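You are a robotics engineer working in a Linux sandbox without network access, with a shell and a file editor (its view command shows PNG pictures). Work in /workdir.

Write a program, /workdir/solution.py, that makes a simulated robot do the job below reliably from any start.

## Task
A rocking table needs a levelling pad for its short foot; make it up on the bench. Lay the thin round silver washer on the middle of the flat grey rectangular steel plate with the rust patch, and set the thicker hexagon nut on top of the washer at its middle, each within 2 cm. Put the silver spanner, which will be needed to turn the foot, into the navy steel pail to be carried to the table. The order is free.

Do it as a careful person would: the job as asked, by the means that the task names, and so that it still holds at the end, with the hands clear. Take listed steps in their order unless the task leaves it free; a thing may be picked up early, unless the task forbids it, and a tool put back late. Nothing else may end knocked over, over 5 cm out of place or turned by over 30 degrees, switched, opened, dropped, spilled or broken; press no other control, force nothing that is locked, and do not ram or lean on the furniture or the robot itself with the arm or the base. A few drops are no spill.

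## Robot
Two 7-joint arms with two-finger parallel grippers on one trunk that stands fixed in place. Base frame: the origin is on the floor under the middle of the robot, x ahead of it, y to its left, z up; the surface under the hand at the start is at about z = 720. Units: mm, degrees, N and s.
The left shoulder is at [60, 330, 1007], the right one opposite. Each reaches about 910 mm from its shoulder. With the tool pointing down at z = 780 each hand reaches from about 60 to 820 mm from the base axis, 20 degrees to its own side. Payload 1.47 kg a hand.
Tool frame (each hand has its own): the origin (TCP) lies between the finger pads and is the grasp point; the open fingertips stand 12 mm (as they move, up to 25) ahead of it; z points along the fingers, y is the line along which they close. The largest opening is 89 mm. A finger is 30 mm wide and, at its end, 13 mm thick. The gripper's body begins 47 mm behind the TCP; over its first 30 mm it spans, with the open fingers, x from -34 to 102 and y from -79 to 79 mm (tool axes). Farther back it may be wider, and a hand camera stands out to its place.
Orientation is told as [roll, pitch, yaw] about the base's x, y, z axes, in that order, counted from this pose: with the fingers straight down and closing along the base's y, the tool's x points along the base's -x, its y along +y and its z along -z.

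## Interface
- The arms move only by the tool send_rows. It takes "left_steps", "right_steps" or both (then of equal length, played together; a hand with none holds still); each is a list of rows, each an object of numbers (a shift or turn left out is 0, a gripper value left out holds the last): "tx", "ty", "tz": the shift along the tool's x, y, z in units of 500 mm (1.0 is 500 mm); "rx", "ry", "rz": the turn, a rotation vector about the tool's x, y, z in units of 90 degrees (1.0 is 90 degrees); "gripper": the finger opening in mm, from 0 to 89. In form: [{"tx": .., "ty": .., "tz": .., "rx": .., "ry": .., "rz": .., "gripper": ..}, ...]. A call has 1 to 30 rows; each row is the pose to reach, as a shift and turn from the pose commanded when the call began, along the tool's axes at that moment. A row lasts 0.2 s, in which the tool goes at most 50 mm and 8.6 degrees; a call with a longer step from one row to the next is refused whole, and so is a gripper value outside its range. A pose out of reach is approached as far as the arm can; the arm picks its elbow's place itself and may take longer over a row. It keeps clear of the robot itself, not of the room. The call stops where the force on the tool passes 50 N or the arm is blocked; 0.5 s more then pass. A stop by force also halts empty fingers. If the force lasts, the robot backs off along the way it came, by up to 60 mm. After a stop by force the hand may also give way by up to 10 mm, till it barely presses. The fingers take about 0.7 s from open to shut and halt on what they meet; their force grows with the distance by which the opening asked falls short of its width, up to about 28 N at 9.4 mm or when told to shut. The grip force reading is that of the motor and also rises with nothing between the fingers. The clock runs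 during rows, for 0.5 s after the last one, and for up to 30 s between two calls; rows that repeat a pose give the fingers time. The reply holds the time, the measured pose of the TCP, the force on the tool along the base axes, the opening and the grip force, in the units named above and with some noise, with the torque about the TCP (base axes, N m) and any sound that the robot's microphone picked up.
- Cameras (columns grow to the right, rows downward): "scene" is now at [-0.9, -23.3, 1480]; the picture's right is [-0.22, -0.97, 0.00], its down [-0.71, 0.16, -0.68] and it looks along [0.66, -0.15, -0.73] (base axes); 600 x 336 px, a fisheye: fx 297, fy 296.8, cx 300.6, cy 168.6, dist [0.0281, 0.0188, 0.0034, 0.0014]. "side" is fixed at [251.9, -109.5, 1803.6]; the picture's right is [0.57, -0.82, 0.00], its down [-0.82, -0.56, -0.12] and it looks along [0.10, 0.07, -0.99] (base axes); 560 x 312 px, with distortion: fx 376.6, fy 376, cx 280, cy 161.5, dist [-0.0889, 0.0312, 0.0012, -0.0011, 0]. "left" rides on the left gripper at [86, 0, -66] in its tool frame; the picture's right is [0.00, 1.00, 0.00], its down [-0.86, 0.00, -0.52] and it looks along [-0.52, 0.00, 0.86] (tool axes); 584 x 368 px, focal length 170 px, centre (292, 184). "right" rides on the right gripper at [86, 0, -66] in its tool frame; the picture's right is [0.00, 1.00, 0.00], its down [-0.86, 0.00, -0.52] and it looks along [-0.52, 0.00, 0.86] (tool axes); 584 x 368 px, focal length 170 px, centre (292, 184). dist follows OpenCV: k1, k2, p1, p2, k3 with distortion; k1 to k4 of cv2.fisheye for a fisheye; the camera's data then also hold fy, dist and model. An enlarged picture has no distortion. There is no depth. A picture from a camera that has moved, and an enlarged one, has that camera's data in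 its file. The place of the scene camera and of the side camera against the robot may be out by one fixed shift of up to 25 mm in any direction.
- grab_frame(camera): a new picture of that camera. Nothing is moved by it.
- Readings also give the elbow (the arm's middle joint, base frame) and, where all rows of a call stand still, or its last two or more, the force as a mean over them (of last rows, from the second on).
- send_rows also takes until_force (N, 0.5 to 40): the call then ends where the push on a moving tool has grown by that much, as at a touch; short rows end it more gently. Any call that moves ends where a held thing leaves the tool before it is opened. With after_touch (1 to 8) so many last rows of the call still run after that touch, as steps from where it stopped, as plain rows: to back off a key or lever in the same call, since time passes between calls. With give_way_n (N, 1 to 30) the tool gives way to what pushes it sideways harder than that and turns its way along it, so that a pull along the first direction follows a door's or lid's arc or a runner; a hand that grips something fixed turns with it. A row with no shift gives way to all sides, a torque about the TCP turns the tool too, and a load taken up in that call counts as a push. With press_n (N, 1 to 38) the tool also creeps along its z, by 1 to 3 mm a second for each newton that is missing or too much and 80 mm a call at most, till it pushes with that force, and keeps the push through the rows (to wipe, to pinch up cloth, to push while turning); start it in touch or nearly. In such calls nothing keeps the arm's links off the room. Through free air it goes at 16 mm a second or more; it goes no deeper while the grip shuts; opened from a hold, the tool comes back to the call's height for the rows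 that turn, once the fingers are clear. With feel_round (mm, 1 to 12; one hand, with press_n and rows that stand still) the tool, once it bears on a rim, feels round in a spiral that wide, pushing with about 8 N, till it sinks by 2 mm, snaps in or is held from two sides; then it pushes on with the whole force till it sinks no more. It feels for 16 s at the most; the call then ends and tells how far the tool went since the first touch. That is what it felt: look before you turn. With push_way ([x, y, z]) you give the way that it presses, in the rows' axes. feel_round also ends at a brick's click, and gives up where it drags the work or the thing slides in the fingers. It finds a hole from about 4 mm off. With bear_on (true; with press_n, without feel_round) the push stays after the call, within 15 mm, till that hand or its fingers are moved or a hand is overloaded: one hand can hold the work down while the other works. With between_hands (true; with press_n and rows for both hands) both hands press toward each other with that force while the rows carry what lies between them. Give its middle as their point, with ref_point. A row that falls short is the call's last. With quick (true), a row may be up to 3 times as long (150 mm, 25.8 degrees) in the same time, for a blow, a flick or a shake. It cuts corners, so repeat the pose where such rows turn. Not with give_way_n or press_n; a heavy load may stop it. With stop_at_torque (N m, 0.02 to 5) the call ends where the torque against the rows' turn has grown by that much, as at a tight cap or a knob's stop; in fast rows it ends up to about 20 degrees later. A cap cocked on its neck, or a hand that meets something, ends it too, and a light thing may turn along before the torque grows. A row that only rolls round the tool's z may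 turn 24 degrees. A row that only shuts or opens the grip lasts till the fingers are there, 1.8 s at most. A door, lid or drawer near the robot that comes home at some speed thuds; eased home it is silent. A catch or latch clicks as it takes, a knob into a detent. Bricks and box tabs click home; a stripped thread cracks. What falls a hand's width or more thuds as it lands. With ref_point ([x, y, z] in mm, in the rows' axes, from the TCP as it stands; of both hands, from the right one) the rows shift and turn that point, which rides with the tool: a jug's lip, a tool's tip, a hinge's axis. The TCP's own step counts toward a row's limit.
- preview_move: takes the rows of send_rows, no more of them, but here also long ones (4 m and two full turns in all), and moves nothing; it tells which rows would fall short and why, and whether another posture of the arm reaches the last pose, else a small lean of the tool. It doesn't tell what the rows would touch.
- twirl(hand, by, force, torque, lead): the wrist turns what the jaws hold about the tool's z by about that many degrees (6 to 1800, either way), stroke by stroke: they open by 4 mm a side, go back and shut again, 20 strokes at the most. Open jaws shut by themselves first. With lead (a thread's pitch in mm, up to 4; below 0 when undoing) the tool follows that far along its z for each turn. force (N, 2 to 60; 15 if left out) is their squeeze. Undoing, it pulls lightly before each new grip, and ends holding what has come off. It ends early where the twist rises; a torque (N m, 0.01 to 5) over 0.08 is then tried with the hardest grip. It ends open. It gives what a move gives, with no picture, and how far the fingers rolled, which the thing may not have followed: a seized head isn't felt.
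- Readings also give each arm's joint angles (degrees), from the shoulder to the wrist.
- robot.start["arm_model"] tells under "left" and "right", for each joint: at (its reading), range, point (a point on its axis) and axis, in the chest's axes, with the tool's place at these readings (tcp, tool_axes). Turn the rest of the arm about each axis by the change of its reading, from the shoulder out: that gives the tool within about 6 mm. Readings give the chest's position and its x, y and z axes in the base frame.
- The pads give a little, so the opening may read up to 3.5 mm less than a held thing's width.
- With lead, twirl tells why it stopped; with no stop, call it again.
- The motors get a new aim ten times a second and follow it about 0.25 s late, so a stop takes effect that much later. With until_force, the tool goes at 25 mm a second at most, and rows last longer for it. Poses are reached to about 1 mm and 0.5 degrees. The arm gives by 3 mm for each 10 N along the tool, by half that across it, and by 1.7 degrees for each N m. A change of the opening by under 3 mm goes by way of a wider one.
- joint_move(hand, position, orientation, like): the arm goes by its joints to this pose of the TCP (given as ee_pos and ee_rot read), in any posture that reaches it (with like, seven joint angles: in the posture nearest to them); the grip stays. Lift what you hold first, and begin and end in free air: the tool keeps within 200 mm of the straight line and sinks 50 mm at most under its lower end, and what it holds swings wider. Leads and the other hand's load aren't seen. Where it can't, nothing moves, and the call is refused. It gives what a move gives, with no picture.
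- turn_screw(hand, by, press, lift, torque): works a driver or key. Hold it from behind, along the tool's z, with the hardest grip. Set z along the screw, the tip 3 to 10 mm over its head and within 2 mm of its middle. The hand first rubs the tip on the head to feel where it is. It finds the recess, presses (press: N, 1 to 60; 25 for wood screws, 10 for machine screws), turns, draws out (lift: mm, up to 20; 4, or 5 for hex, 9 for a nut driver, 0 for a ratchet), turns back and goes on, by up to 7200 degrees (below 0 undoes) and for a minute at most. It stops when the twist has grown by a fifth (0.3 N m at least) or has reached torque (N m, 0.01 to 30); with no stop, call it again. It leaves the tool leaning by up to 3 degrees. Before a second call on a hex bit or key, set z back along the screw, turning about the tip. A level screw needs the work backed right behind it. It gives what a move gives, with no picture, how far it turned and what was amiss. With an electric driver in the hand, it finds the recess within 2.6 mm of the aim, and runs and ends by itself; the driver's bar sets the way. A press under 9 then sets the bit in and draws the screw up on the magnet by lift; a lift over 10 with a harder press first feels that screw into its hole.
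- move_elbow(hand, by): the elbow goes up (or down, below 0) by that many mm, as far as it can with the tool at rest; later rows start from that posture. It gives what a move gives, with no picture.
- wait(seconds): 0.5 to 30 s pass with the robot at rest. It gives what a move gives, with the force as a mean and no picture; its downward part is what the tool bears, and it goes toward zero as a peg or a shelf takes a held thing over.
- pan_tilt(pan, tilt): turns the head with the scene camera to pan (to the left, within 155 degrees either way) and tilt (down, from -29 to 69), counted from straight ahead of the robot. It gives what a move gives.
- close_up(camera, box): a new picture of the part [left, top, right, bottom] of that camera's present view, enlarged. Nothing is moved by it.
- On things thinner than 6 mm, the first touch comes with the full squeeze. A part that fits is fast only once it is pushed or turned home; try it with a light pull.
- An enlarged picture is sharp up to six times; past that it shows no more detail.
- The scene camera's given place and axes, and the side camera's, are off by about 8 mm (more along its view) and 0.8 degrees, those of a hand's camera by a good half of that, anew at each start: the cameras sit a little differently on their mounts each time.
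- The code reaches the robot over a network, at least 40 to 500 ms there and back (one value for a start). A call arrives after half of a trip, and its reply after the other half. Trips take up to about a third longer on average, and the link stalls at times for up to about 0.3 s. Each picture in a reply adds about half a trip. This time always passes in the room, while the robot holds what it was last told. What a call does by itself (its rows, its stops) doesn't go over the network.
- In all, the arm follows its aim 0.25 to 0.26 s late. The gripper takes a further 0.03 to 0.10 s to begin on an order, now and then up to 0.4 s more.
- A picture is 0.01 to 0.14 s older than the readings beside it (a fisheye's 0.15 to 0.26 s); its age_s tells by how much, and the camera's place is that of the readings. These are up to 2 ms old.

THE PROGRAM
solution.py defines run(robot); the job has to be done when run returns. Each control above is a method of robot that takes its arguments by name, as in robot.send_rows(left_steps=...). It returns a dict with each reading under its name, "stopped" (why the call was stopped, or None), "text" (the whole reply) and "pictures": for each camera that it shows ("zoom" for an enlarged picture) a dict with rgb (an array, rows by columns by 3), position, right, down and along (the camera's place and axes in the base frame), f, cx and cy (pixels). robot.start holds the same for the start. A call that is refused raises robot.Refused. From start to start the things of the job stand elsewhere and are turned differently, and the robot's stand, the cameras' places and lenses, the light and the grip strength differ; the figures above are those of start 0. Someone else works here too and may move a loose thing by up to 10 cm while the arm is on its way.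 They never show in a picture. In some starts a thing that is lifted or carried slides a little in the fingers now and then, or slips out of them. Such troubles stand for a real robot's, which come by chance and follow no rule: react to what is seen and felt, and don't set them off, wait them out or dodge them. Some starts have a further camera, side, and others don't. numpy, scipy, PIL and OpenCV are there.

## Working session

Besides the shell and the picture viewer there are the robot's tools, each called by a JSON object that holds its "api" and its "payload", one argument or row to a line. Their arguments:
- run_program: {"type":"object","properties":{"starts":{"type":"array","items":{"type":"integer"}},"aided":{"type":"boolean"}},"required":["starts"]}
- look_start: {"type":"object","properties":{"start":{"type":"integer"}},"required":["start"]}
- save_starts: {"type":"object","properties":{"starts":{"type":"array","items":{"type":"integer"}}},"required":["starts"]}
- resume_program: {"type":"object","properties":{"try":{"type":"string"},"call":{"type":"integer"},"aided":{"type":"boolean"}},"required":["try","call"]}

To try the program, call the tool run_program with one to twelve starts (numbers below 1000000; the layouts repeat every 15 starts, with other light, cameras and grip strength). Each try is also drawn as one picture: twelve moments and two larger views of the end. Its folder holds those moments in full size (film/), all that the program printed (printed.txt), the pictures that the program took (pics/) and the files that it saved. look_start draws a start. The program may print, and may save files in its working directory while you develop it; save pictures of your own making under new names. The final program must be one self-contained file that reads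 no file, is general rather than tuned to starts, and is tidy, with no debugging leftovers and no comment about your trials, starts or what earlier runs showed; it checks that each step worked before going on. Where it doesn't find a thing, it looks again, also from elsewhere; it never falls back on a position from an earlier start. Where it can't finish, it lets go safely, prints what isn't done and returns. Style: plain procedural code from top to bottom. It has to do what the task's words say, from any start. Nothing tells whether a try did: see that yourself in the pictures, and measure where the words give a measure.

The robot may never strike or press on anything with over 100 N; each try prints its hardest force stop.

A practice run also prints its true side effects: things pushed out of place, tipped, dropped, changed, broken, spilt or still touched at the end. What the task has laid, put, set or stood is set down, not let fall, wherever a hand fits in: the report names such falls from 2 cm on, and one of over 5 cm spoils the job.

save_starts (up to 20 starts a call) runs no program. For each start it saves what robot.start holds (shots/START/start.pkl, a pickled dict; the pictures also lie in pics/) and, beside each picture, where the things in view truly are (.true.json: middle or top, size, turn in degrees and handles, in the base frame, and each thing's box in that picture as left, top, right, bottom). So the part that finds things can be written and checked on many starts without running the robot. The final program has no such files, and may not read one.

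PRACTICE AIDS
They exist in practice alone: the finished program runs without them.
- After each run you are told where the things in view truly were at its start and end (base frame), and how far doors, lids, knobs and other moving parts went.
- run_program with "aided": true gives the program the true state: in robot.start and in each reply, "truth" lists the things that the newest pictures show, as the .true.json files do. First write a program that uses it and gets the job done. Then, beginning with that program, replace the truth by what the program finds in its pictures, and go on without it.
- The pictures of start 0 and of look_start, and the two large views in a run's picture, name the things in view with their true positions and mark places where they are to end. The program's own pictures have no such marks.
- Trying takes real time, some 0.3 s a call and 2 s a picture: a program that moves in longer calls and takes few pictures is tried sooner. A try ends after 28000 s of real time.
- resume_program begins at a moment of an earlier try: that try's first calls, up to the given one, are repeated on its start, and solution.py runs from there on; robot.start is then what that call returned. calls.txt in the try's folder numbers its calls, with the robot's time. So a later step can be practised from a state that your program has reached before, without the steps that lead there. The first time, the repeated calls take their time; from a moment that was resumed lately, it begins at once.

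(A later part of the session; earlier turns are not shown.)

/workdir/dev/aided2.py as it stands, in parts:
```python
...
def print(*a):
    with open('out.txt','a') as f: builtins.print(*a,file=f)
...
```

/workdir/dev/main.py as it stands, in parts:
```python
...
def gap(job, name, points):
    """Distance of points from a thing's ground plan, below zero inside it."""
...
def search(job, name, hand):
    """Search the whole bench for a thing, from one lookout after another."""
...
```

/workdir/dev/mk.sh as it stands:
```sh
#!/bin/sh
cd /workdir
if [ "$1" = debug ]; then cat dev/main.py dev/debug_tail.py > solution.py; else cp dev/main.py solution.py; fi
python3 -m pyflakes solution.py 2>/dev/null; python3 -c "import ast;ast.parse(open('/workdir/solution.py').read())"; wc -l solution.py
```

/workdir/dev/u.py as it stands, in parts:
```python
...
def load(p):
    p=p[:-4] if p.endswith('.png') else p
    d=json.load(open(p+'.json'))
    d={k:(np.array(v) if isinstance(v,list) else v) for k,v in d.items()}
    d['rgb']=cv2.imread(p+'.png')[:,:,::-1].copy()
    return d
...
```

```bash
cd /workdir; head -3 runs/047_start5/printed.txt; python3 dev/tr.py runs/047_start5 150 225 | cut -c1-230 | head -50; python3 dev/tr.py runs/047_start10 170 280 | cut -c1-250 | head -60
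```

```text
staged washer [-30. -23.] at 156.4
At 206 s: the right hand fell short of its aim.
While getting clear: the right hand fell short of its aim.
71 152.2 l [ 319  378 1015] [   0    0 -169] w 24.4 f 0.1 F [0 0 0] move<park<back_off 
72 156.4 r [420 182 938] [   0    0 -125] w 35.4 f 0.0 F [1 0 1] move<fly<seen_from_above 
73 156.4 pic 093 look<track<seen_from_above  [spanner 0.89 @[447.5 218.9] 301 true [447. 219. 724.] -59]
74 161.4 r [ 558 -168 1014] [   0    0 -162] w 35.4 f 0.0 F [0 1 0] move<fly<seen_from_above 
75 161.4 pic 096 look<track<seen_from_above  [pail 0.83 @[ 602.4 -156. ] 0 true [ 602. -156.  795.] -20]
76 161.4 pic 097 look<spanner_to_stow<work  [spanner 0.08 @[ 575.4 -188.7] 141 true [447. 219. 724.] -59]
77 167.9 r [422 179 934] [   0    0 -125] w 35.4 f 0.0 F [0 1 0] move<fly<seen_from_above 
78 167.9 pic 099 look<track<seen_from_above  [spanner 0.90 @[447.4 219. ] 301 true [447. 219. 724.] -59]
79 172.2 r [451 216 798] [   0    0 -129] w 3.7 f 0.0 F [0 0 0] move<go_low<slide_spanner 
80 175.3 r [449 214 760] [   0    0 -129] w 3.7 f 0.0 F [1 0 0] feel_down<slide_spanner<approach 
81 179.1 r [448 216 745] [   0    0 -129] w 3.7 f 0.0 F [0 0 0] feel_down<slide_spanner<approach stopped in row 15 (right hand): the force on the tool changed by as mu
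82 182.7 r [492 193 745] [   0    0 -129] w 4.2 f 0.6 F [-4  2  7] slide_spanner<approach<pick 
83 185.7 r [493 191 929] [   0    0 -129] w 3.9 f 0.1 F [0 0 0] move<rise<fly 
84 186.9 r [464 160 935] [   0    0 -129] w 35.9 f 0.1 F [0 0 0] move<fly<seen_from_above 
85 186.9 pic 108 look<track<seen_from_above  [spanner 0.17 @[508.5 213. ] 97 true [505. 236. 724.] -66]
86 186.9 pic 109 seen_near<find<approach 
87 186.9 pic 110 look<likely_places<seen_near  [spanner 0.91 @[505.6 235.5] 294 true [505. 236. 724.] -66]
88 186.9 pic 112 look<likely_places<seen_near  [spanner 0.17 @[522.9 173.8] 105 true [505. 236. 724.] -66]
89 198.7 r [477 200 936] [   0    0 -128] w 35.9 f 0.0 F [ 1  0 -1] move<fly<seen_from_above 
90 198.7 pic 114 look<track<seen_from_above  [spanner 0.91 @[505.2 235.3] 294 true [505. 236. 724.] -66]
91 205.2 r [492 253 809] [ -1   0 125] w 27.8 f 0.1 F [0 0 1] move<go_low<reach_round 
92 206.2 r [491 254 808] [  0   0 124] w 27.8 f 0.1 F [ 0  2 -1] move<go_low<reach_round 
93 207.2 r [490 252 816] [  0   0 124] w 27.8 f 0.2 F [0 0 1] move<rise<park 
94 208.4 r [489 251 826] [  0   0 124] w 27.8 f 0.1 F [0 0 0] move<rise<park 
95 209.6 r [488 249 837] [  0   0 124] w 27.8 f 0.1 F [1 0 0] move<rise<park 
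96 210.8 r [488 249 855] [  0   0 124] w 27.8 f 0.1 F [0 1 1] move<rise<park 
97 211.9 l [ 320  380 1016] [   0    0 -180] w 24.4 f 0.1 F [0 0 0] work<run<run 
98 212.9 r [487 247 861] [  0   0 124] w 27.8 f 0.0 F [-1  0  0] move<rise<park 
99 214.1 r [486 245 872] [  0   0 124] w 27.8 f 0.0 F [0 0 0] move<rise<park 
100 215.1 r [486 244 878] [  0   0 124] w 27.8 f 0.1 F [0 0 0] move<rise<fly 
101 216.1 r [485 242 888] [  0   0 124] w 27.8 f 0.1 F [0 1 0] move<rise<fly 
102 217.3 r [483 241 896] [  0   0 124] w 27.8 f 0.1 F [0 0 1] move<rise<park 
103 218.4 r [482 240 904] [  0   0 124] w 27.8 f 0.1 F [0 0 0] move<rise<park 
104 219.4 r [481 238 912] [  0   0 124] w 27.8 f 0.0 F [0 0 0] move<rise<park 
105 220.4 r [480 237 914] [  0   0 124] w 27.8 f 0.2 F [0 1 0] move<rise<park 
106 221.4 l [ 320  380 1016] [   0    0 -180] w 24.4 f 0.1 F [0 0 1] work<run<run 
107 222.4 r [480 237 921] [  0   0 124] w 27.8 f 0.1 F [-1  0  1] move<rise<park 
108 223.4 r [479 236 928] [  0   0 124] w 27.8 f 0.0 F [0 0 0] move<rise<park 
102 171.8 l [ 320  380 1015] [   0    0 -169] w 24.5 f 0.0 F [0 1 0] move<park<back_off 
103 175.2 r [510  16 935] [   0    0 -143] w 35.8 f 0.1 F [0 0 1] move<fly<seen_from_above 
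104 175.2 pic 127 look<track<seen_from_above  [spanner 0.73 @[546.6  41.3] 261 true [547.  42. 727.] -99]
105 179.2 r [ 636 -218 1015] [   0    0 -169] w 35.8 f 0.0 F [1 1 0] move<fly<seen_from_above 
106 179.2 pic 129 look<track<seen_from_above  [pail 0.83 @[ 679.9 -208.5] 0 true [ 680. -208.  795.] -101]
107 179.2 pic 130 look<spanner_to_stow<work  [spanner 0.08 @[ 646.9 -234.6] 132 true [547.  42. 727.] -99]
108 183.7 r [512  12 933] [   0    0 -143] w 35.8 f 0.0 F [ 0 -1  0] move<fly<seen_from_above 
109 183.7 pic 132 look<track<seen_from_above  [spanner 0.74 @[545.4  42.3] 262 true [547.  42. 727.] -99]
110 187.4 r [542  24 800] [   0    0 -144] w 3.0 f 0.0 F [1 0 0] move<go_low<slide_spanner 
111 189.7 r [542  23 761] [   0    0 -144] w 3.0 f 0.1 F [0 0 1] feel_down<slide_spanner<approach 
112 191.9 r [542  23 753] [   0    0 -143] w 3.0 f 0.0 F [0 1 0] feel_down<slide_spanner<approach stopped in row 8 (right hand): the force on the tool changed by as muc
113 195.2 r [524 -23 753] [   0    0 -144] w 2.9 f 0.0 F [0 0 5] slide_spanner<approach<pick 
114 197.9 r [523 -23 930] [   0    0 -144] w 3.3 f 0.0 F [0 0 0] move<rise<fly 
115 199.2 r [489 -29 935] [   0    0 -145] w 36.1 f 0.1 F [-1  0  0] move<fly<seen_from_above 
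116 199.2 pic 141 look<track<seen_from_above  [spanner 0.77 @[528.5  -3.6] 261 true [529.  -4. 727.] -99]
117 205.6 r [532  24 796] [ 0  0 81] w 28.1 f 0.1 F [0 1 1] move<go_low<reach_round 
118 205.6 pic 143 look<track<reach_round  [spanner 0.34 @[520.8  -3.7] 267 true [529.  -4. 727.] -99]
119 209.7 r [532  24 934] [ 0  0 82] w 28.1 f 0.1 F [-1  0  0] move<rise<fly 
120 213.9 r [484 -30 935] [   0    0 -145] w 35.9 f 0.0 F [0 0 0] move<fly<seen_from_above 
121 213.9 pic 147 look<track<seen_from_above  [spanner 0.76 @[528.2  -3.5] 261 true [529.  -4. 727.] -99]
122 217.8 r [528  -7 799] [   0    0 -144] w 4.1 f 0.1 F [0 0 0] move<go_low<slide_spanner 
123 220.0 r [527 -10 760] [   0    0 -144] w 4.1 f 0.0 F [0 1 0] feel_down<slide_spanner<approach 
124 222.4 r [527  -9 754] [   0    0 -144] w 4.1 f 0.0 F [0 0 1] feel_down<slide_spanner<approach stopped in row 9 (right hand): the force on the tool changed by as muc
125 225.5 r [550 -40 751] [   0    0 -144] w 4.7 f 0.4 F [0 0 2] slide_spanner<approach<pick stopped in row 12 (right hand): the force on the tool passed its limit
126 228.1 r [551 -41 935] [   0    0 -144] w 3.9 f 0.1 F [0 0 0] move<rise<fly 
127 229.2 r [519 -66 935] [   0    0 -150] w 36.2 f 0.1 F [1 0 0] move<fly<seen_from_above 
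128 229.2 pic 155 look<track<seen_from_above  [spanner 0.88 @[553.3 -32.6] 257 true [554. -32. 724.] -103]
129 235.6 r [558  -6 934] [ 0  0 77] w 27.8 f 0.0 F [ 0 -1  0] move<fly<go_low 
130 237.7 r [560  -5 795] [ 0  0 78] w 27.8 f 0.0 F [0 0 1] move<go_low<reach_round 
131 237.7 pic 159 look<track<reach_round  [spanner 0.73 @[553.6 -33.1] 257 true [554. -32. 724.] -103]
132 241.9 r [560  -6 755] [ 0  0 78] w 27.8 f 0.0 F [0 0 1] feel_down<reach_round<approach 
133 245.1 r [560  -6 745] [ 0  0 78] w 27.8 f 0.3 F [0 0 1] feel_down<reach_round<approach stopped in row 13 (right hand): the force on the tool changed by as mu
134 245.1 pic 162 look<between_fingers<reach_round  [held spanner 0.76 @[553.4 -32.8] -103 true [554. -32. 724.] -103]
135 249.3 r [560  -5 745] [ 0  0 78] w 13.2 f 21.4 F [-1  0  2] stow_spanner<put_in_place<work 
136 250.8 r [560  -6 770] [ 0  0 78] w 13.2 f 21.2 F [ 1  0 -1] move<pick<stow_spanner 
137 250.8 pic 166 look<between_fingers<measure_load  [held spanner 0.72 @[555.1 -33.6] -102 true [555. -33. 748.] -102]
138 254.8 r [ 560   -6 1015] [ 0  0 78] w 13.2 f 21.3 F [-1  0 -2] move<rise<stow_spanner 
139 258.8 r [ 653 -213 1015] [   0    0 -169] w 13.2 f 21.3 F [ 0 -1 -1] move<stow_spanner<put_in_place 
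140 258.8 pic 169 look<track<check_base  [pail 0.68 @[ 679.2 -208.5] 0 true [ 680. -208.  795.] -101]
141 258.8 pic 170 look<between_fingers<measure_load  [held spanner 0.81 @[ 679.6 -208.2] 12 true [ 680. -207.  993.] 12]
142 261.3 r [ 652 -213  921] [   0    0 -169] w 13.2 f 21.0 F [ 0 -1  0] move<stow_spanner<put_in_place 
143 268.5 r [ 652 -216  759] [   0    0 -169] w 13.2 f 21.7 F [0 1 0] feel_down<stow_spanner<put_in_place 
144 271.4 r [ 652 -214  749] [   0    0 -169] w 13.2 f 21.6 F [0 0 1] feel_down<stow_spanner<put_in_place stopped in row 12 (right hand): the force on the tool changed by as mu
145 272.9 r [ 652 -214  749] [   0    0 -169] w 24.4 f 0.1 F [0 0 0] stow_spanner<put_in_place<work 
146 274.4 r [ 652 -214  774] [   0    0 -169] w 24.4 f 0.1 F [-1  0  0] move<let_go<stow_spanner 
147 276.8 r [ 650 -214  936] [   0    1 -169] w 24.4 f 0.0 F [0 0 0] move<rise<fly 
148 278.1 r [ 636 -218 1015] [   0    0 -169] w 35.8 f 0.0 F [-1  0 -1] move<fly<seen_from_above 
149 278.1 pic 179 look<track<seen_from_above  [pail 0.84 @[ 679.3 -208.4] 0 true [ 680. -208.  795.] -101]
150 278.1 pic 180 look<spanner_to_stow<work  [spanner 0.84 @[ 678.4 -208.4] 12 true [ 679. -208.  728.] 12]
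```

```bash
cd /workdir; python3 dev/tr.py runs/047_start0 150 260 | cut -c1-230 | head -60
```

```text
73 150.7 r [282 -36 935] [   0    0 -127] w 36.4 f 0.0 F [0 0 1] move<fly<seen_from_above 
74 150.7 pic 094 look<track<seen_from_above  [spanner 0.89 @[302.5   9.7] 301 true [303.   9. 724.] -59]
75 155.3 r [ 577 -192 1015] [   0    0 -165] w 36.4 f 0.1 F [0 0 0] move<fly<seen_from_above 
76 155.3 pic 096 look<track<seen_from_above  [pail 0.84 @[ 619.7 -180.9] 0 true [ 620. -181.  795.] -7]
77 155.3 pic 097 look<spanner_to_stow<work  [spanner 0.07 @[ 605.5 -212.3] 159 true [303.   9. 724.] -59]
78 160.7 r [276 -27 935] [   0    0 -126] w 36.4 f 0.1 F [0 0 0] move<fly<seen_from_above 
79 160.7 pic 100 look<track<seen_from_above  [spanner 0.89 @[302.8   9.5] 301 true [303.   9. 724.] -59]
80 164.8 r [314  -6 800] [   0    0 -129] w 4.9 f 0.0 F [ 0  0 -1] move<go_low<slide_spanner 
81 167.1 r [313  -7 760] [   0    0 -129] w 4.9 f 0.0 F [0 0 0] feel_down<slide_spanner<approach 
82 169.8 r [313  -8 751] [   0    0 -129] w 4.9 f 0.0 F [0 0 1] feel_down<slide_spanner<approach stopped in row 10 (right hand): the force on the tool changed by as mu
83 173.2 r [290  35 751] [   0    0 -129] w 4.5 f 0.1 F [ 2 -3  8] slide_spanner<approach<pick 
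84 175.8 r [288  35 931] [   0    0 -129] w 4.0 f 0.1 F [0 0 0] move<rise<fly 
85 177.0 r [255  13 936] [   0    0 -120] w 36.1 f 0.1 F [ 0 -1  0] move<fly<seen_from_above 
86 177.0 pic 109 look<track<seen_from_above  [spanner 0.89 @[291.2  34.1] 301 true [291.  34. 724.] -59]
87 183.7 r [276  57 795] [  0   0 122] w 28.0 f 0.1 F [0 0 0] move<go_low<reach_round 
88 183.7 pic 111 look<track<reach_round  [spanner 0.74 @[291.5  34.5] 301 true [291.  34. 724.] -59]
89 188.0 r [276  57 755] [  0   0 122] w 28.0 f 0.1 F [ 0 -1  0] feel_down<reach_round<approach 
90 189.4 r [277  58 753] [  0   0 122] w 28.0 f 0.0 F [1 0 1] feel_down<reach_round<approach stopped in row 4 (right hand): the force on the tool changed by as muc
91 189.4 pic 115 look<between_fingers<reach_round  [held spanner 0.74 @[291.3  34.5] -59 true [291.  34. 724.] -59]
92 194.5 r [276  58 753] [  0   0 121] w 0.0 f 22.8 F [0 1 0] stow_spanner<put_in_place<work 
93 196.0 r [277  59 753] [  0   0 121] w 10.9 f 0.1 F [1 2 2] put_back<back_off<get_clear 
94 197.5 r [277  59 778] [  0   0 121] w 10.9 f 0.0 F [0 0 0] move<let_go<put_back 
95 199.8 r [277  59 936] [  0   0 121] w 10.9 f 0.1 F [1 0 0] move<rise<park 
96 203.8 r [ 320 -381 1014] [  0   0 169] w 10.9 f 0.0 F [ 1  0 -1] move<park<back_off 
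97 207.2 r [ 576 -192 1018] [   0    0 -165] w 36.3 f 0.2 F [ 1 -1  0] move<fly<seen_from_above 
98 207.2 pic 123 look<track<seen_from_above  [pail 0.85 @[ 620.1 -180.8] 0 true [ 620. -181.  795.] -7]
99 207.2 pic 124 look<spanner_to_stow<work  [spanner 0.09 @[ 613.6 -209.8] 160 true [292.  35. 724.] -60]
100 213.5 r [267  -6 933] [   0    0 -122] w 36.3 f 0.1 F [-1  0  0] move<fly<seen_from_above 
101 213.5 pic 127 look<track<seen_from_above  [spanner 0.89 @[291.8  34.8] 301 true [292.  35. 724.] -60]
102 217.4 r [295  49 800] [   0    0 -120] w 3.9 f 0.2 F [0 0 0] move<go_low<slide_spanner 
103 218.4 r [294  49 800] [   0    0 -120] w 3.9 f 0.0 F [0 0 1] slide_spanner<approach<pick 
104 220.8 r [295  47 760] [   0    0 -120] w 3.9 f 0.0 F [0 1 0] feel_down<slide_spanner<approach 
105 223.3 r [296  48 752] [   0    0 -120] w 3.9 f 0.0 F [-1  0  0] feel_down<slide_spanner<approach stopped in row 9 (right hand): the force on the tool changed by as muc
106 226.5 r [269  92 751] [   0    0 -120] w 3.3 f 0.1 F [0 0 6] slide_spanner<approach<pick 
107 229.4 r [269  92 932] [   0    0 -119] w 4.0 f 0.1 F [ 0 -1  0] move<rise<fly 
108 230.5 r [246  38 934] [   0    0 -117] w 36.2 f 0.1 F [1 0 1] move<fly<seen_from_above 
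109 230.5 pic 136 look<track<seen_from_above  [spanner 0.88 @[269.1  73.8] 301 true [269.  74. 724.] -59]
110 236.2 r [255  98 796] [  0   0 121] w 28.2 f 0.1 F [ 0 -1  0] move<go_low<reach_round 
111 236.2 pic 138 look<track<reach_round  [spanner 0.74 @[269.5  74.2] 301 true [269.  74. 724.] -59]
112 240.2 r [255  97 755] [  0   0 121] w 28.2 f 0.0 F [0 0 0] feel_down<reach_round<approach 
113 243.3 r [255  98 745] [  0   0 121] w 28.2 f 0.1 F [0 0 0] feel_down<reach_round<approach stopped in row 12 (right hand): the force on the tool changed by as mu
114 243.3 pic 142 look<between_fingers<reach_round  [held spanner 0.77 @[268.7  74.2] -59 true [269.  74. 724.] -59]
115 247.1 r [255  98 745] [  0   0 121] w 13.3 f 27.8 F [-1  0  3] stow_spanner<put_in_place<work 
116 248.5 r [255  98 769] [  0   0 121] w 13.3 f 27.8 F [ 0  0 -1] move<pick<stow_spanner 
117 248.5 pic 145 look<between_fingers<measure_load  [held spanner 0.72 @[271.2  75.3] -59 true [270.  74. 748.] -58]
118 252.5 r [ 255   98 1015] [  0   0 121] w 13.3 f 27.6 F [ 0  0 -1] move<rise<stow_spanner 
119 255.8 r [ 593 -186 1017] [   0    0 -165] w 13.3 f 28.7 F [ 1  1 -2] move<stow_spanner<put_in_place 
120 255.8 pic 149 look<track<check_base  [pail 0.69 @[ 619.8 -180.7] 0 true [ 620. -181.  795.] -7]
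121 255.8 pic 150 look<between_fingers<measure_load  [held spanner 0.78 @[ 620.  -178.6] 16 true [ 620. -178.  995.] 15]
122 258.6 r [ 594 -188  920] [   0    0 -165] w 13.3 f 28.0 F [0 0 0] move<stow_spanner<put_in_place 
```

```bash
cd /workdir; ls dev; cat dev/scen_near.py
```

```text
aided1.py
aided2.py
cal.py
debug_tail.py
ev.py
ev2.py
lay.py
main.py
main_notopple.py
main_topple.py
main_v1.py
main_v2.py
main_v3.py
main_v4.py
main_v5.py
main_v6.py
main_v7a.py
mat.py
mk.sh
mont.py
mounts.json
off.py
q1.py
q10.py
q11.py
q12.py
q13.py
q14.py
q15.py
q16.py
q17.py
q18.py
q19.py
q2.py
q3.py
q4.py
q5.py
q6.py
q7.py
q8.py
q9.py
scen_carry.py
scen_crowd.py
scen_edge.py
scen_fit.py
scen_fold.py
scen_near.py
scen_pad.py
scen_stand.py
t_slide.py
tr.py
trace.py
u.py
vis.py


from_lay = [(351,204),(399,180),(401,227),(370,352),(435,169),(412,233),(356,198),(334,109),(397,240),(376,130),(425,214),(264,133),(348,286),(326,254),(324,125)]
def _shove(job, hand, name, hub, want):
    """press on the thing and slide it toward the hub till its middle is `want` from it"""
    xy = find(job, name, hand)
    away = unit(bearing(hub, xy)); d = distance(xy, hub)
    if name != "spanner": return
    if hub[0] > 100:
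        # push it with the side of the fingertips
        heading = bearing(hub, xy); start = xy + 32 * away; end = hub + (want + 22) * away
        go_low(job, hand, start, 795, heading, 4); feel_down(job, hand, start, BENCH + tip_ahead(4))
        move(job, hand, end, stance(job, hand)[1] + 1.5, heading, step=5)
        move(job, hand, end + 10 * away, 790, heading, step=10)
        job["places"][name] = (hub + want * away, 0); xy = find(job, name, hand)
        print("pushed to", xy.round(), "angle", round(job["places"][name][1]), "from hub", round(distance(xy, hub)), "t", job["reading"]["time"]); return
    start = xy + (13 if hub[0] > 100 else 12) * away; end = start - (d - want) * away
    heading = min(bearing(hub, xy) + np.arange(0, 360, 10), key=lambda way: pose_cost(job, hand, start, way) + pose_cost(job, hand, end, way))
    z = BENCH + SHAPE[name]["top"] + tip_ahead(4)
    go_low(job, hand, start, z + HOVER, heading, 4)
    feel_down(job, hand, start, z)
    follow(job, hand, way_to(job, hand, end, stance(job, hand)[1], heading, 4), press_n=7)
    here, h, _ = stance(job, hand)
    move(job, hand, here + 10 * away, h + 30, step=10)
    job["places"][name] = (xy + end - start, 0)
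    xy = find(job, name, hand)
    print("shoved", name, "to", xy.round(), "angle", round(job["places"][name][1]), "from hub", round(distance(xy, hub)), "wanted", want, "t", job["reading"]["time"])
def _lay(job, name, xy, angle):
    hand = pick(job, name, xy)
    spot = xy - measure_load(job) * unit(angle)
    go_low(job, hand, spot, stance(job, hand)[1], angle)
    set_down(job, xy)
    return hand
def run(robot):
    job = dict(robot=robot, reading=robot.start, places={}, load=None, missed=[], mounts={hand: np.zeros(6) for hand in SIDE})
    calibrate(job, "left"); calibrate(job, "right")
    T = {t["name"]: t for t in robot.start["truth"]}
    k = int(np.argmin([distance(T["washer"]["centre"][:2], l) for l in from_lay]))
    pail = locate(job, "pail", "right")
    kind, name, b, twist, want = {
        0: ("pail", "spanner", 180, 90, 132), 1: ("pail", "spanner", 200, -90, 135), 2: ("pail", "spanner", -130, 90, 132),
        4: ("pail", "spanner", -150, -70, 150), 14: ("pail", "spanner", 170, 105, 145), 5: ("pail", "nut", 130, 0, 158),
        6: ("sh", "spanner", 10, 90, 192), 7: ("sh", "spanner", 20, -90, 190), 11: ("sh", "spanner", 20, 90, 192),
        12: ("sh", "washer", -20, 0, 192), 13: ("sh", "nut", -25, 0, 193), 8: ("sh", "spanner", 25, 50, 215)}[k]
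    if k == 8:
        hand = "left"; b = -12
        try:
            fly(job, hand, SHOULDER[hand] + 240 * unit(b), TRAVEL, b + 135, 28)
            for r in (228, 210, 203, 196, 190, 185, 180):
                move(job, hand, SHOULDER[hand] + r * unit(b), 800, b + 135, step=25)
                follow(job, hand, way_to(job, hand, SHOULDER[hand] + r * unit(b), 750, b + 135, 12))
        except RuntimeError as e:
            get_clear(job, f"setup {e} at {r}")
        print(stance(job, hand)); return
    for attempt in range(3):
        try:
            locate(job, name, "right" if name == "spanner" else "left")
            hub = pail if kind == "pail" else SHOULDER["right" if name == "spanner" else "left"]
            hand = _lay(job, name, hub + (want if name != "spanner" else 190 if kind == "pail" else 245) * unit(b), b + twist)
            _shove(job, hand, name, hub, want)
            break
        except RuntimeError as e:
            get_clear(job, f"setup {e}")
    get_clear(job)
    print("stowed", work(job, spanner_to_stow, 8) if name == "spanner" else work(job, part_to_stack, 12))
    get_clear(job)
```

```bash
cd /workdir; sed -i 's/calibrate(job, "left"); calibrate(job, "right")$/calibrate(job, "left"); calibrate(job, "right"); survey(job)/' dev/scen_near.py; cat dev/main.py dev/scen_near.py dev/debug_tail.py > solution.py
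```

```text
(no output)
```

{"api": "run_program", "payload": {
  "starts": [0,1,2,4,14,6,7,11],
  "aided": true
}}

```text
start 0: the program ran to its end; ended at 290 s after 121 calls; force stops 0; side effects: none; picture: runs/048_start0/film.png
truly, at the start (base frame, mm): washer middle [351.0, 204.0, 721.0], turned 10.0 degrees; steel hanger plate middle [388.0, 15.0, 722.0], turned -35.0 degrees; nut middle [278.0, 15.0, 724.0], turned 176.0 degrees; spanner middle [302.0, -127.0, 724.0], turned 8.0 degrees; navy steel pail middle [620.0, -181.0, 795.0], turned -7.0 degrees
truly, at the end (base frame, mm): washer middle [351.0, 204.0, 721.0], turned 10.0 degrees; steel hanger plate middle [388.0, 15.0, 722.0], turned -35.0 degrees; nut middle [278.0, 15.0, 724.0], turned 176.0 degrees; spanner middle [621.0, -179.0, 728.0], turned 16.0 degrees; navy steel pail middle [620.0, -181.0, 795.0], turned -7.0 degrees
pushed to [ 488. -182.] angle 271 from hub 132 t 181.8
stowed True

start 1: the program ran to its end; ended at 345 s after 158 calls; force stops 0; side effects: none; picture: runs/048_start1/film.png
truly, at the start (base frame, mm): washer middle [399.0, 180.0, 721.0], turned -7.0 degrees; steel hanger plate middle [475.0, 127.0, 722.0], turned -118.0 degrees; nut middle [339.0, -17.0, 724.0], turned 22.0 degrees; spanner middle [385.0, -204.0, 724.0], turned -79.0 degrees; navy steel pail middle [659.0, -185.0, 795.0], turned -72.0 degrees
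truly, at the end (base frame, mm): washer middle [399.0, 180.0, 721.0], turned -7.0 degrees; steel hanger plate middle [475.0, 127.0, 722.0], turned -118.0 degrees; nut middle [339.0, -17.0, 724.0], turned 22.0 degrees; spanner middle [657.0, -184.0, 728.0], turned 14.0 degrees; navy steel pail middle [659.0, -185.0, 795.0], turned -72.0 degrees
pushed to [ 477. -150.] angle 128 from hub 185 t 257.6
stowed True

start 2: the program ran to its end; ended at 309 s after 127 calls; force stops 0; side effects: none; picture: runs/048_start2/film.png
truly, at the start (base frame, mm): washer middle [401.0, 227.0, 721.0], turned 73.0 degrees; steel hanger plate middle [479.0, 123.0, 722.0], turned 176.0 degrees; nut middle [368.0, 63.0, 724.0], turned 15.0 degrees; spanner middle [328.0, -261.0, 724.0], turned -11.0 degrees; navy steel pail middle [433.0, -81.0, 795.0], turned -165.0 degrees; chrome heat shield middle [625.0, 235.0, 728.0], turned -76.0 degrees
truly, at the end (base frame, mm): washer middle [401.0, 227.0, 721.0], turned 73.0 degrees; steel hanger plate middle [479.0, 123.0, 722.0], turned 176.0 degrees; nut middle [368.0, 63.0, 724.0], turned 15.0 degrees; spanner middle [431.0, -81.0, 728.0], turned 34.0 degrees; navy steel pail middle [433.0, -81.0, 795.0], turned -165.0 degrees; chrome heat shield middle [625.0, 235.0, 728.0], turned -76.0 degrees
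pushed to [ 349. -183.] angle 315 from hub 131 t 189.4
At 220 s: the right hand stopped in row 3 (right hand): the held thing left the tool; the commanded pose is now the measured one.
stowed True

start 4: the program ran to its end; ended at 322 s after 117 calls; force stops 0; side effects: none; picture: runs/048_start4/film.png
truly, at the start (base frame, mm): washer middle [435.0, 169.0, 721.0], turned 175.0 degrees; steel hanger plate middle [539.0, 84.0, 722.0], turned 21.0 degrees; nut middle [336.0, 71.0, 724.0], turned 77.0 degrees; spanner middle [384.0, -310.0, 724.0], turned -99.0 degrees; navy steel pail middle [545.0, -163.0, 795.0], turned 80.0 degrees
truly, at the end (base frame, mm): washer middle [435.0, 169.0, 721.0], turned 175.0 degrees; steel hanger plate middle [539.0, 84.0, 722.0], turned 21.0 degrees; nut middle [336.0, 71.0, 724.0], turned 77.0 degrees; spanner middle [545.0, -162.0, 728.0], turned 20.0 degrees; navy steel pail middle [545.0, -163.0, 795.0], turned 80.0 degrees
pushed to [ 346. -180.] angle 144 from hub 199 t 246.0
stowed True

start 14: the program ran to its end; ended at 283 s after 119 calls; force stops 0; side effects: none; picture: runs/048_start14/film.png
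truly, at the start (base frame, mm): washer middle [324.0, 125.0, 721.0], turned -83.0 degrees; steel hanger plate middle [468.0, 63.0, 722.0], turned 85.0 degrees; nut middle [271.0, 47.0, 724.0], turned -64.0 degrees; spanner middle [291.0, -168.0, 724.0], turned 137.0 degrees; navy steel pail middle [521.0, -148.0, 795.0], turned -43.0 degrees
truly, at the end (base frame, mm): washer middle [324.0, 125.0, 721.0], turned -83.0 degrees; steel hanger plate middle [468.0, 63.0, 722.0], turned 85.0 degrees; nut middle [271.0, 47.0, 724.0], turned -64.0 degrees; spanner middle [520.0, -147.0, 728.0], turned 22.0 degrees; navy steel pail middle [521.0, -148.0, 795.0], turned -43.0 degrees; chrome heat shield middle [625.0, 235.0, 728.0], turned -76.0 degrees
pushed to [ 379. -122.] angle 262 from hub 144 t 194.2
stowed True

start 6: the program ran to its end; ended at 267 s after 116 calls; force stops 0; side effects: none; picture: runs/048_start6/film.png
truly, at the start (base frame, mm): washer middle [356.0, 198.0, 721.0], turned 72.0 degrees; steel hanger plate middle [410.0, 126.0, 722.0], turned 6.0 degrees; nut middle [306.0, 32.0, 724.0], turned 53.0 degrees; spanner middle [305.0, -196.0, 724.0], turned 178.0 degrees; navy steel pail middle [602.0, -133.0, 795.0], turned -145.0 degrees
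truly, at the end (base frame, mm): washer middle [356.0, 198.0, 721.0], turned 72.0 degrees; steel hanger plate middle [410.0, 126.0, 722.0], turned 6.0 degrees; nut middle [306.0, 32.0, 724.0], turned 53.0 degrees; spanner middle [601.0, -132.0, 728.0], turned 21.0 degrees; navy steel pail middle [602.0, -133.0, 795.0], turned -145.0 degrees; chrome heat shield middle [625.0, 285.0, 728.0], turned -76.0 degrees
shoved spanner to [ 254. -295.] angle 99 from hub 197 wanted 192 t 184.0
stowed True

start 7: the program ran to its end; ended at 372 s after 150 calls; force stops 0; side effects: none; picture: runs/048_start7/film.png
truly, at the start (base frame, mm): washer middle [334.0, 109.0, 721.0], turned 126.0 degrees; steel hanger plate middle [389.0, -17.0, 722.0], turned -97.0 degrees; nut middle [233.0, 56.0, 724.0], turned 122.0 degrees; spanner middle [298.0, -208.0, 724.0], turned 57.0 degrees; navy steel pail middle [616.0, -76.0, 795.0], turned 87.0 degrees; exhaust paint lid middle [625.0, 105.0, 722.0], turned -90.0 degrees; chrome heat shield middle [625.0, 235.0, 728.0], turned -76.0 degrees
truly, at the end (base frame, mm): washer middle [334.0, 109.0, 721.0], turned 126.0 degrees; steel hanger plate middle [389.0, -17.0, 722.0], turned -97.0 degrees; nut middle [233.0, 56.0, 724.0], turned 122.0 degrees; spanner middle [617.0, -74.0, 728.0], turned 25.0 degrees; navy steel pail middle [616.0, -76.0, 795.0], turned 87.0 degrees; chrome heat shield middle [625.0, 235.0, 728.0], turned -76.0 degrees
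shoved spanner to [ 246. -265.] angle 302 from hub 197 wanted 190 t 206.3
At 257 s: the spanner slipped out on lifting.
At 298 s: the right hand stopped in row 7 (right hand): the held thing left the tool; the commanded pose is now the measured one.
stowed True

start 11: the program ran to its end; ended at 324 s after 129 calls; force stops 0; side effects: none; picture: runs/048_start11/film.png
truly, at the start (base frame, mm): washer middle [264.0, 133.0, 721.0], turned 104.0 degrees; steel hanger plate middle [418.0, 63.0, 722.0], turned -36.0 degrees; nut middle [225.0, 6.0, 724.0], turned 102.0 degrees; spanner middle [276.0, -291.0, 724.0], turned 93.0 degrees; navy steel pail middle [473.0, -181.0, 795.0], turned 83.0 degrees
truly, at the end (base frame, mm): washer middle [264.0, 133.0, 721.0], turned 104.0 degrees; steel hanger plate middle [418.0, 63.0, 722.0], turned -36.0 degrees; nut middle [225.0, 6.0, 724.0], turned 102.0 degrees; spanner middle [473.0, -181.0, 728.0], turned 21.0 degrees; navy steel pail middle [473.0, -181.0, 795.0], turned 83.0 degrees; chrome heat shield middle [625.0, 235.0, 728.0], turned -76.0 degrees
shoved spanner to [ 249. -264.] angle 102 from hub 200 wanted 192 t 228.9
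stowed True
```

```bash
cd /workdir; ls runs | sed 's/_start.*//' | sort | uniq -c | tr '\n' ' '; echo; ls runs/*/debug.pkl | sed 's/_start.*//' | sort | uniq -c | tr '\n' ' '; ls runs/045_start510; cat > dev/movers.py <<'E'
import sys,json,glob,pickle,re; sys.path.insert(0,'dev')
import numpy as np, main as M
NM={'washer':'washer','nut':'nut','steel hanger plate':'plate','spanner':'spanner','navy steel pail':'pail'}
def lay(k):
    T={}
    for f in glob.glob(f'shots/{k}/**/*.true.json',recursive=True):
        d=json.load(open(f))
        if isinstance(d,dict): d=d.get('things',d)
        for t in d:
            if t['name'] in NM: T[NM[t['name']]]=(np.array(t['centre'][:2],float),t['yaw'])
    return T
LAY=[lay(k) for k in range(15)]
seen=set();n=0
for f in sorted(glob.glob('runs/*/debug.pkl')):
    k=int(re.search(r'start(\d+)',f).group(1))
    try: L=pickle.load(open(f,'rb'))
    except Exception as e: continue
    if k in seen or not L['matches']: continue
    T=LAY[k%15]; held=set(); done=set(); n+=1; seen.add(k)
    for m in L['matches']:
        nm=m['name']
        if nm.startswith('held '): held.add(nm[5:])
        if nm in T and nm not in done and 'seen_from_above' in m['stack'] and m['result'][0]>0.62:
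            d=np.linalg.norm(m['result'][1]-T[nm][0])
            if d>15 and d<110 and nm not in held:
                done.add(nm); p=m['result'][1]
                job=dict(places=T)
                print(f[5:-10],nm,'moved',round(d),p.round(),{o:round(float(M.gap(job,o,p))) for o in T if o!=nm})
print(n)
E
python3 dev/movers.py
```

```text
      1 002       1 003       1 004       1 005       1 006       7 007       7 008       3 009       3 010      12 011       1 012       8 013      12 014      12 015       6 016      12 017       9 018       1 019      10 020       1 021       1 022       1 023      12 024      10 025      12 026      12 027      12 028      12 030       1 031       6 032       6 033       6 034      12 035       2 036       1 037       1 038       6 039       4 040       4 041       4 042       6 043      12 044      12 045      12 046      12 047       8 048 
     12 runs/011       8 runs/013      12 runs/014      12 runs/015       6 runs/016      12 runs/017       9 runs/018      10 runs/020      12 runs/024      10 runs/025      12 runs/026      12 runs/030       6 runs/032       6 runs/033       6 runs/034       2 runs/036       6 runs/039       4 runs/040       4 runs/041       4 runs/042       6 runs/043      12 runs/044      12 runs/046      12 runs/047       8 runs/048 calls.txt
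film
film.png
pics
printed.txt
solution.py
014_start28 spanner moved 59 [311. -98.] {'washer': 340, 'plate': 253, 'nut': 167, 'pail': 230}
016_start33 spanner moved 56 [323. -19.] {'washer': 362, 'plate': 158, 'nut': 189, 'pail': 105}
016_start34 washer moved 100 [533. 187.] {'plate': 64, 'nut': 220, 'spanner': 432, 'pail': 251}
030_start200 spanner moved 88 [ 373. -231.] {'washer': 453, 'plate': 293, 'nut': 344, 'pail': 141}
030_start202 spanner moved 86 [ 321. -291.] {'washer': 388, 'plate': 220, 'nut': 348, 'pail': 265}
044_start404 spanner moved 60 [ 340. -203.] {'washer': 316, 'plate': 230, 'nut': 250, 'pail': 89}
73
```

```bash
cd /workdir; dev/mk.sh; cp dev/main.py dev/main_v7.py; python3 - <<'E'
import ast,collections
src=open('solution.py').read(); t=ast.parse(src)
loads=collections.Counter(n.id for n in ast.walk(t) if isinstance(n,ast.Name) and isinstance(n.ctx,ast.Load))
for n in t.body:
    if isinstance(n,ast.FunctionDef):
        if not loads[n.name]: print('unused fn',n.name)
        L={x.id for x in ast.walk(n) if isinstance(x,ast.Name) and isinstance(x.ctx,ast.Load)}
        S={x.id for x in ast.walk(n) if isinstance(x,ast.Name) and isinstance(x.ctx,ast.Store)}|{a.arg for a in n.args.args}
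        if S-L-{'_'}: print(n.name,'unused',S-L-{'_'})
    if isinstance(n,ast.Assign):
        for x in ast.walk(n.targets[0]):
            if isinstance(x,ast.Name) and not loads[x.id]: print('unused',x.id)
print(max(map(len,src.splitlines())))
E
grep -n -i -E "open\(|truth|debug|start [0-9]|trial|pickle|sleep" solution.py; sed -n 478,545p solution.py
```

```text
1020 solution.py
unused fn run
106
            if other == name and distance(place, xy) < 8]


def finger_room(job, name, spot, heading, opening):
    """Of a thing's neighbours, the nearest to the fingertips as they shut, as distance and name."""
    across = np.linspace(min(GRIP[name]["held"][0], opening) / 2, opening / 2 + 10, 4)
    tips = np.array([(x, side * y) for x in (-15, -7, 0, 7, 15) for y in across for side in (1, -1)])
    beneath = supports(job, name, job["places"][name][0])
    return min((gap(job, other, spot + tips @ turn(heading).T).min(), other)
               for other in PLAN if other != name and other not in beneath)


def plan_grip(job, hand, name):
    """TCP place and heading for gripping a thing, with the fingers clear of its neighbours."""
    xy, angle = job["places"][name]
    grip, plans = GRIP[name], []
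    for heading in angle + np.arange(0, 360, grip["every"]):
        for ahead in grip["ahead"]:
            spot = xy - ahead * unit(heading)
            room, _ = finger_room(job, name, spot, heading, grip["opening"])
            repeats = sum(abs(wrap(2 * (tried - heading))) < 50 for tried in missed_grips(job, name, xy))
            cost = (pose_cost(job, hand, spot, heading) + 40 * max(0, 3 - room)
                    + 3 * abs(ahead - grip["ahead"][0]) + 40 * repeats)
            plans.append((cost, spot, heading))
    return min(plans, key=lambda plan: plan[0])[1:]


def spanner_line(job):
    xy, angle = job["places"]["spanner"]
    return xy + np.outer(np.linspace(-75, 75, 21), unit(angle))


def slide_cost(job, hand, spot, heading, away):
    """How badly a slide of the spanner suits: by what it would shove, and by the grip after it."""
    line, shift = spanner_line(job), SLIDE * unit(away)
    swept = line + np.linspace(0, 1, 9)[:, None, None] * shift
    shoving = sum(max(0, min(15, gap(job, other, line).min()) - gap(job, other, swept).min())
                  for other in PLAN if other != "spanner")
    room, _ = finger_room(job, "spanner", spot + 0.8 * shift, heading, GRIP["spanner"]["opening"])
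    return (pose_cost(job, hand, spot + shift, heading) + 20 * shoving + 5 * max(0, 25 - room)
            + 2 * max(0, BENCH_EDGE + 30 - swept[-1, :, 0].min()))


def plan_slide(job, hand, spot, heading):
    """Where to press on the spanner and which way to slide it, if this grip lacks room; else None.

    After misses a neighbour gets a wider berth, as it may not lie quite where it was seen.
    """
    xy, angle = job["places"]["spanner"]
    room, neighbour = finger_room(job, "spanner", spot, heading, GRIP["spanner"]["opening"])
    if pail_gap(job, spot, heading) < 10:
        hub, nearest = job["places"]["pail"][0], 158
    elif distance(spot, SHOULDER[hand]) < REACH[0]:
        hub, nearest = SHOULDER[hand], 202
    elif neighbour != "pail" and room < 3 + 15 * len(missed_grips(job, "spanner", xy)):
        points = [xy + turn(angle) @ (along, aside) for along in (5, 20, -10, 35) for aside in (0, 9, -9)]
        point = max(points, key=lambda at: min(8, finger_room(job, "spanner", at, angle, 4)[0]))
        ways = angle + np.arange(0, 360, 15)
        return point, min(ways, key=lambda way: slide_cost(job, hand, spot, heading, way))
    else:
        return None
    point = min(spanner_line(job),
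                key=lambda at: distance(at, xy) + 20 * max(0, nearest - 10 - distance(at, hub)))
    away = bearing(hub, point)
    return hub + max(distance(point, hub), nearest) * unit(away), away


def go_low(job, hand, xy, z, heading, opening=None):
```

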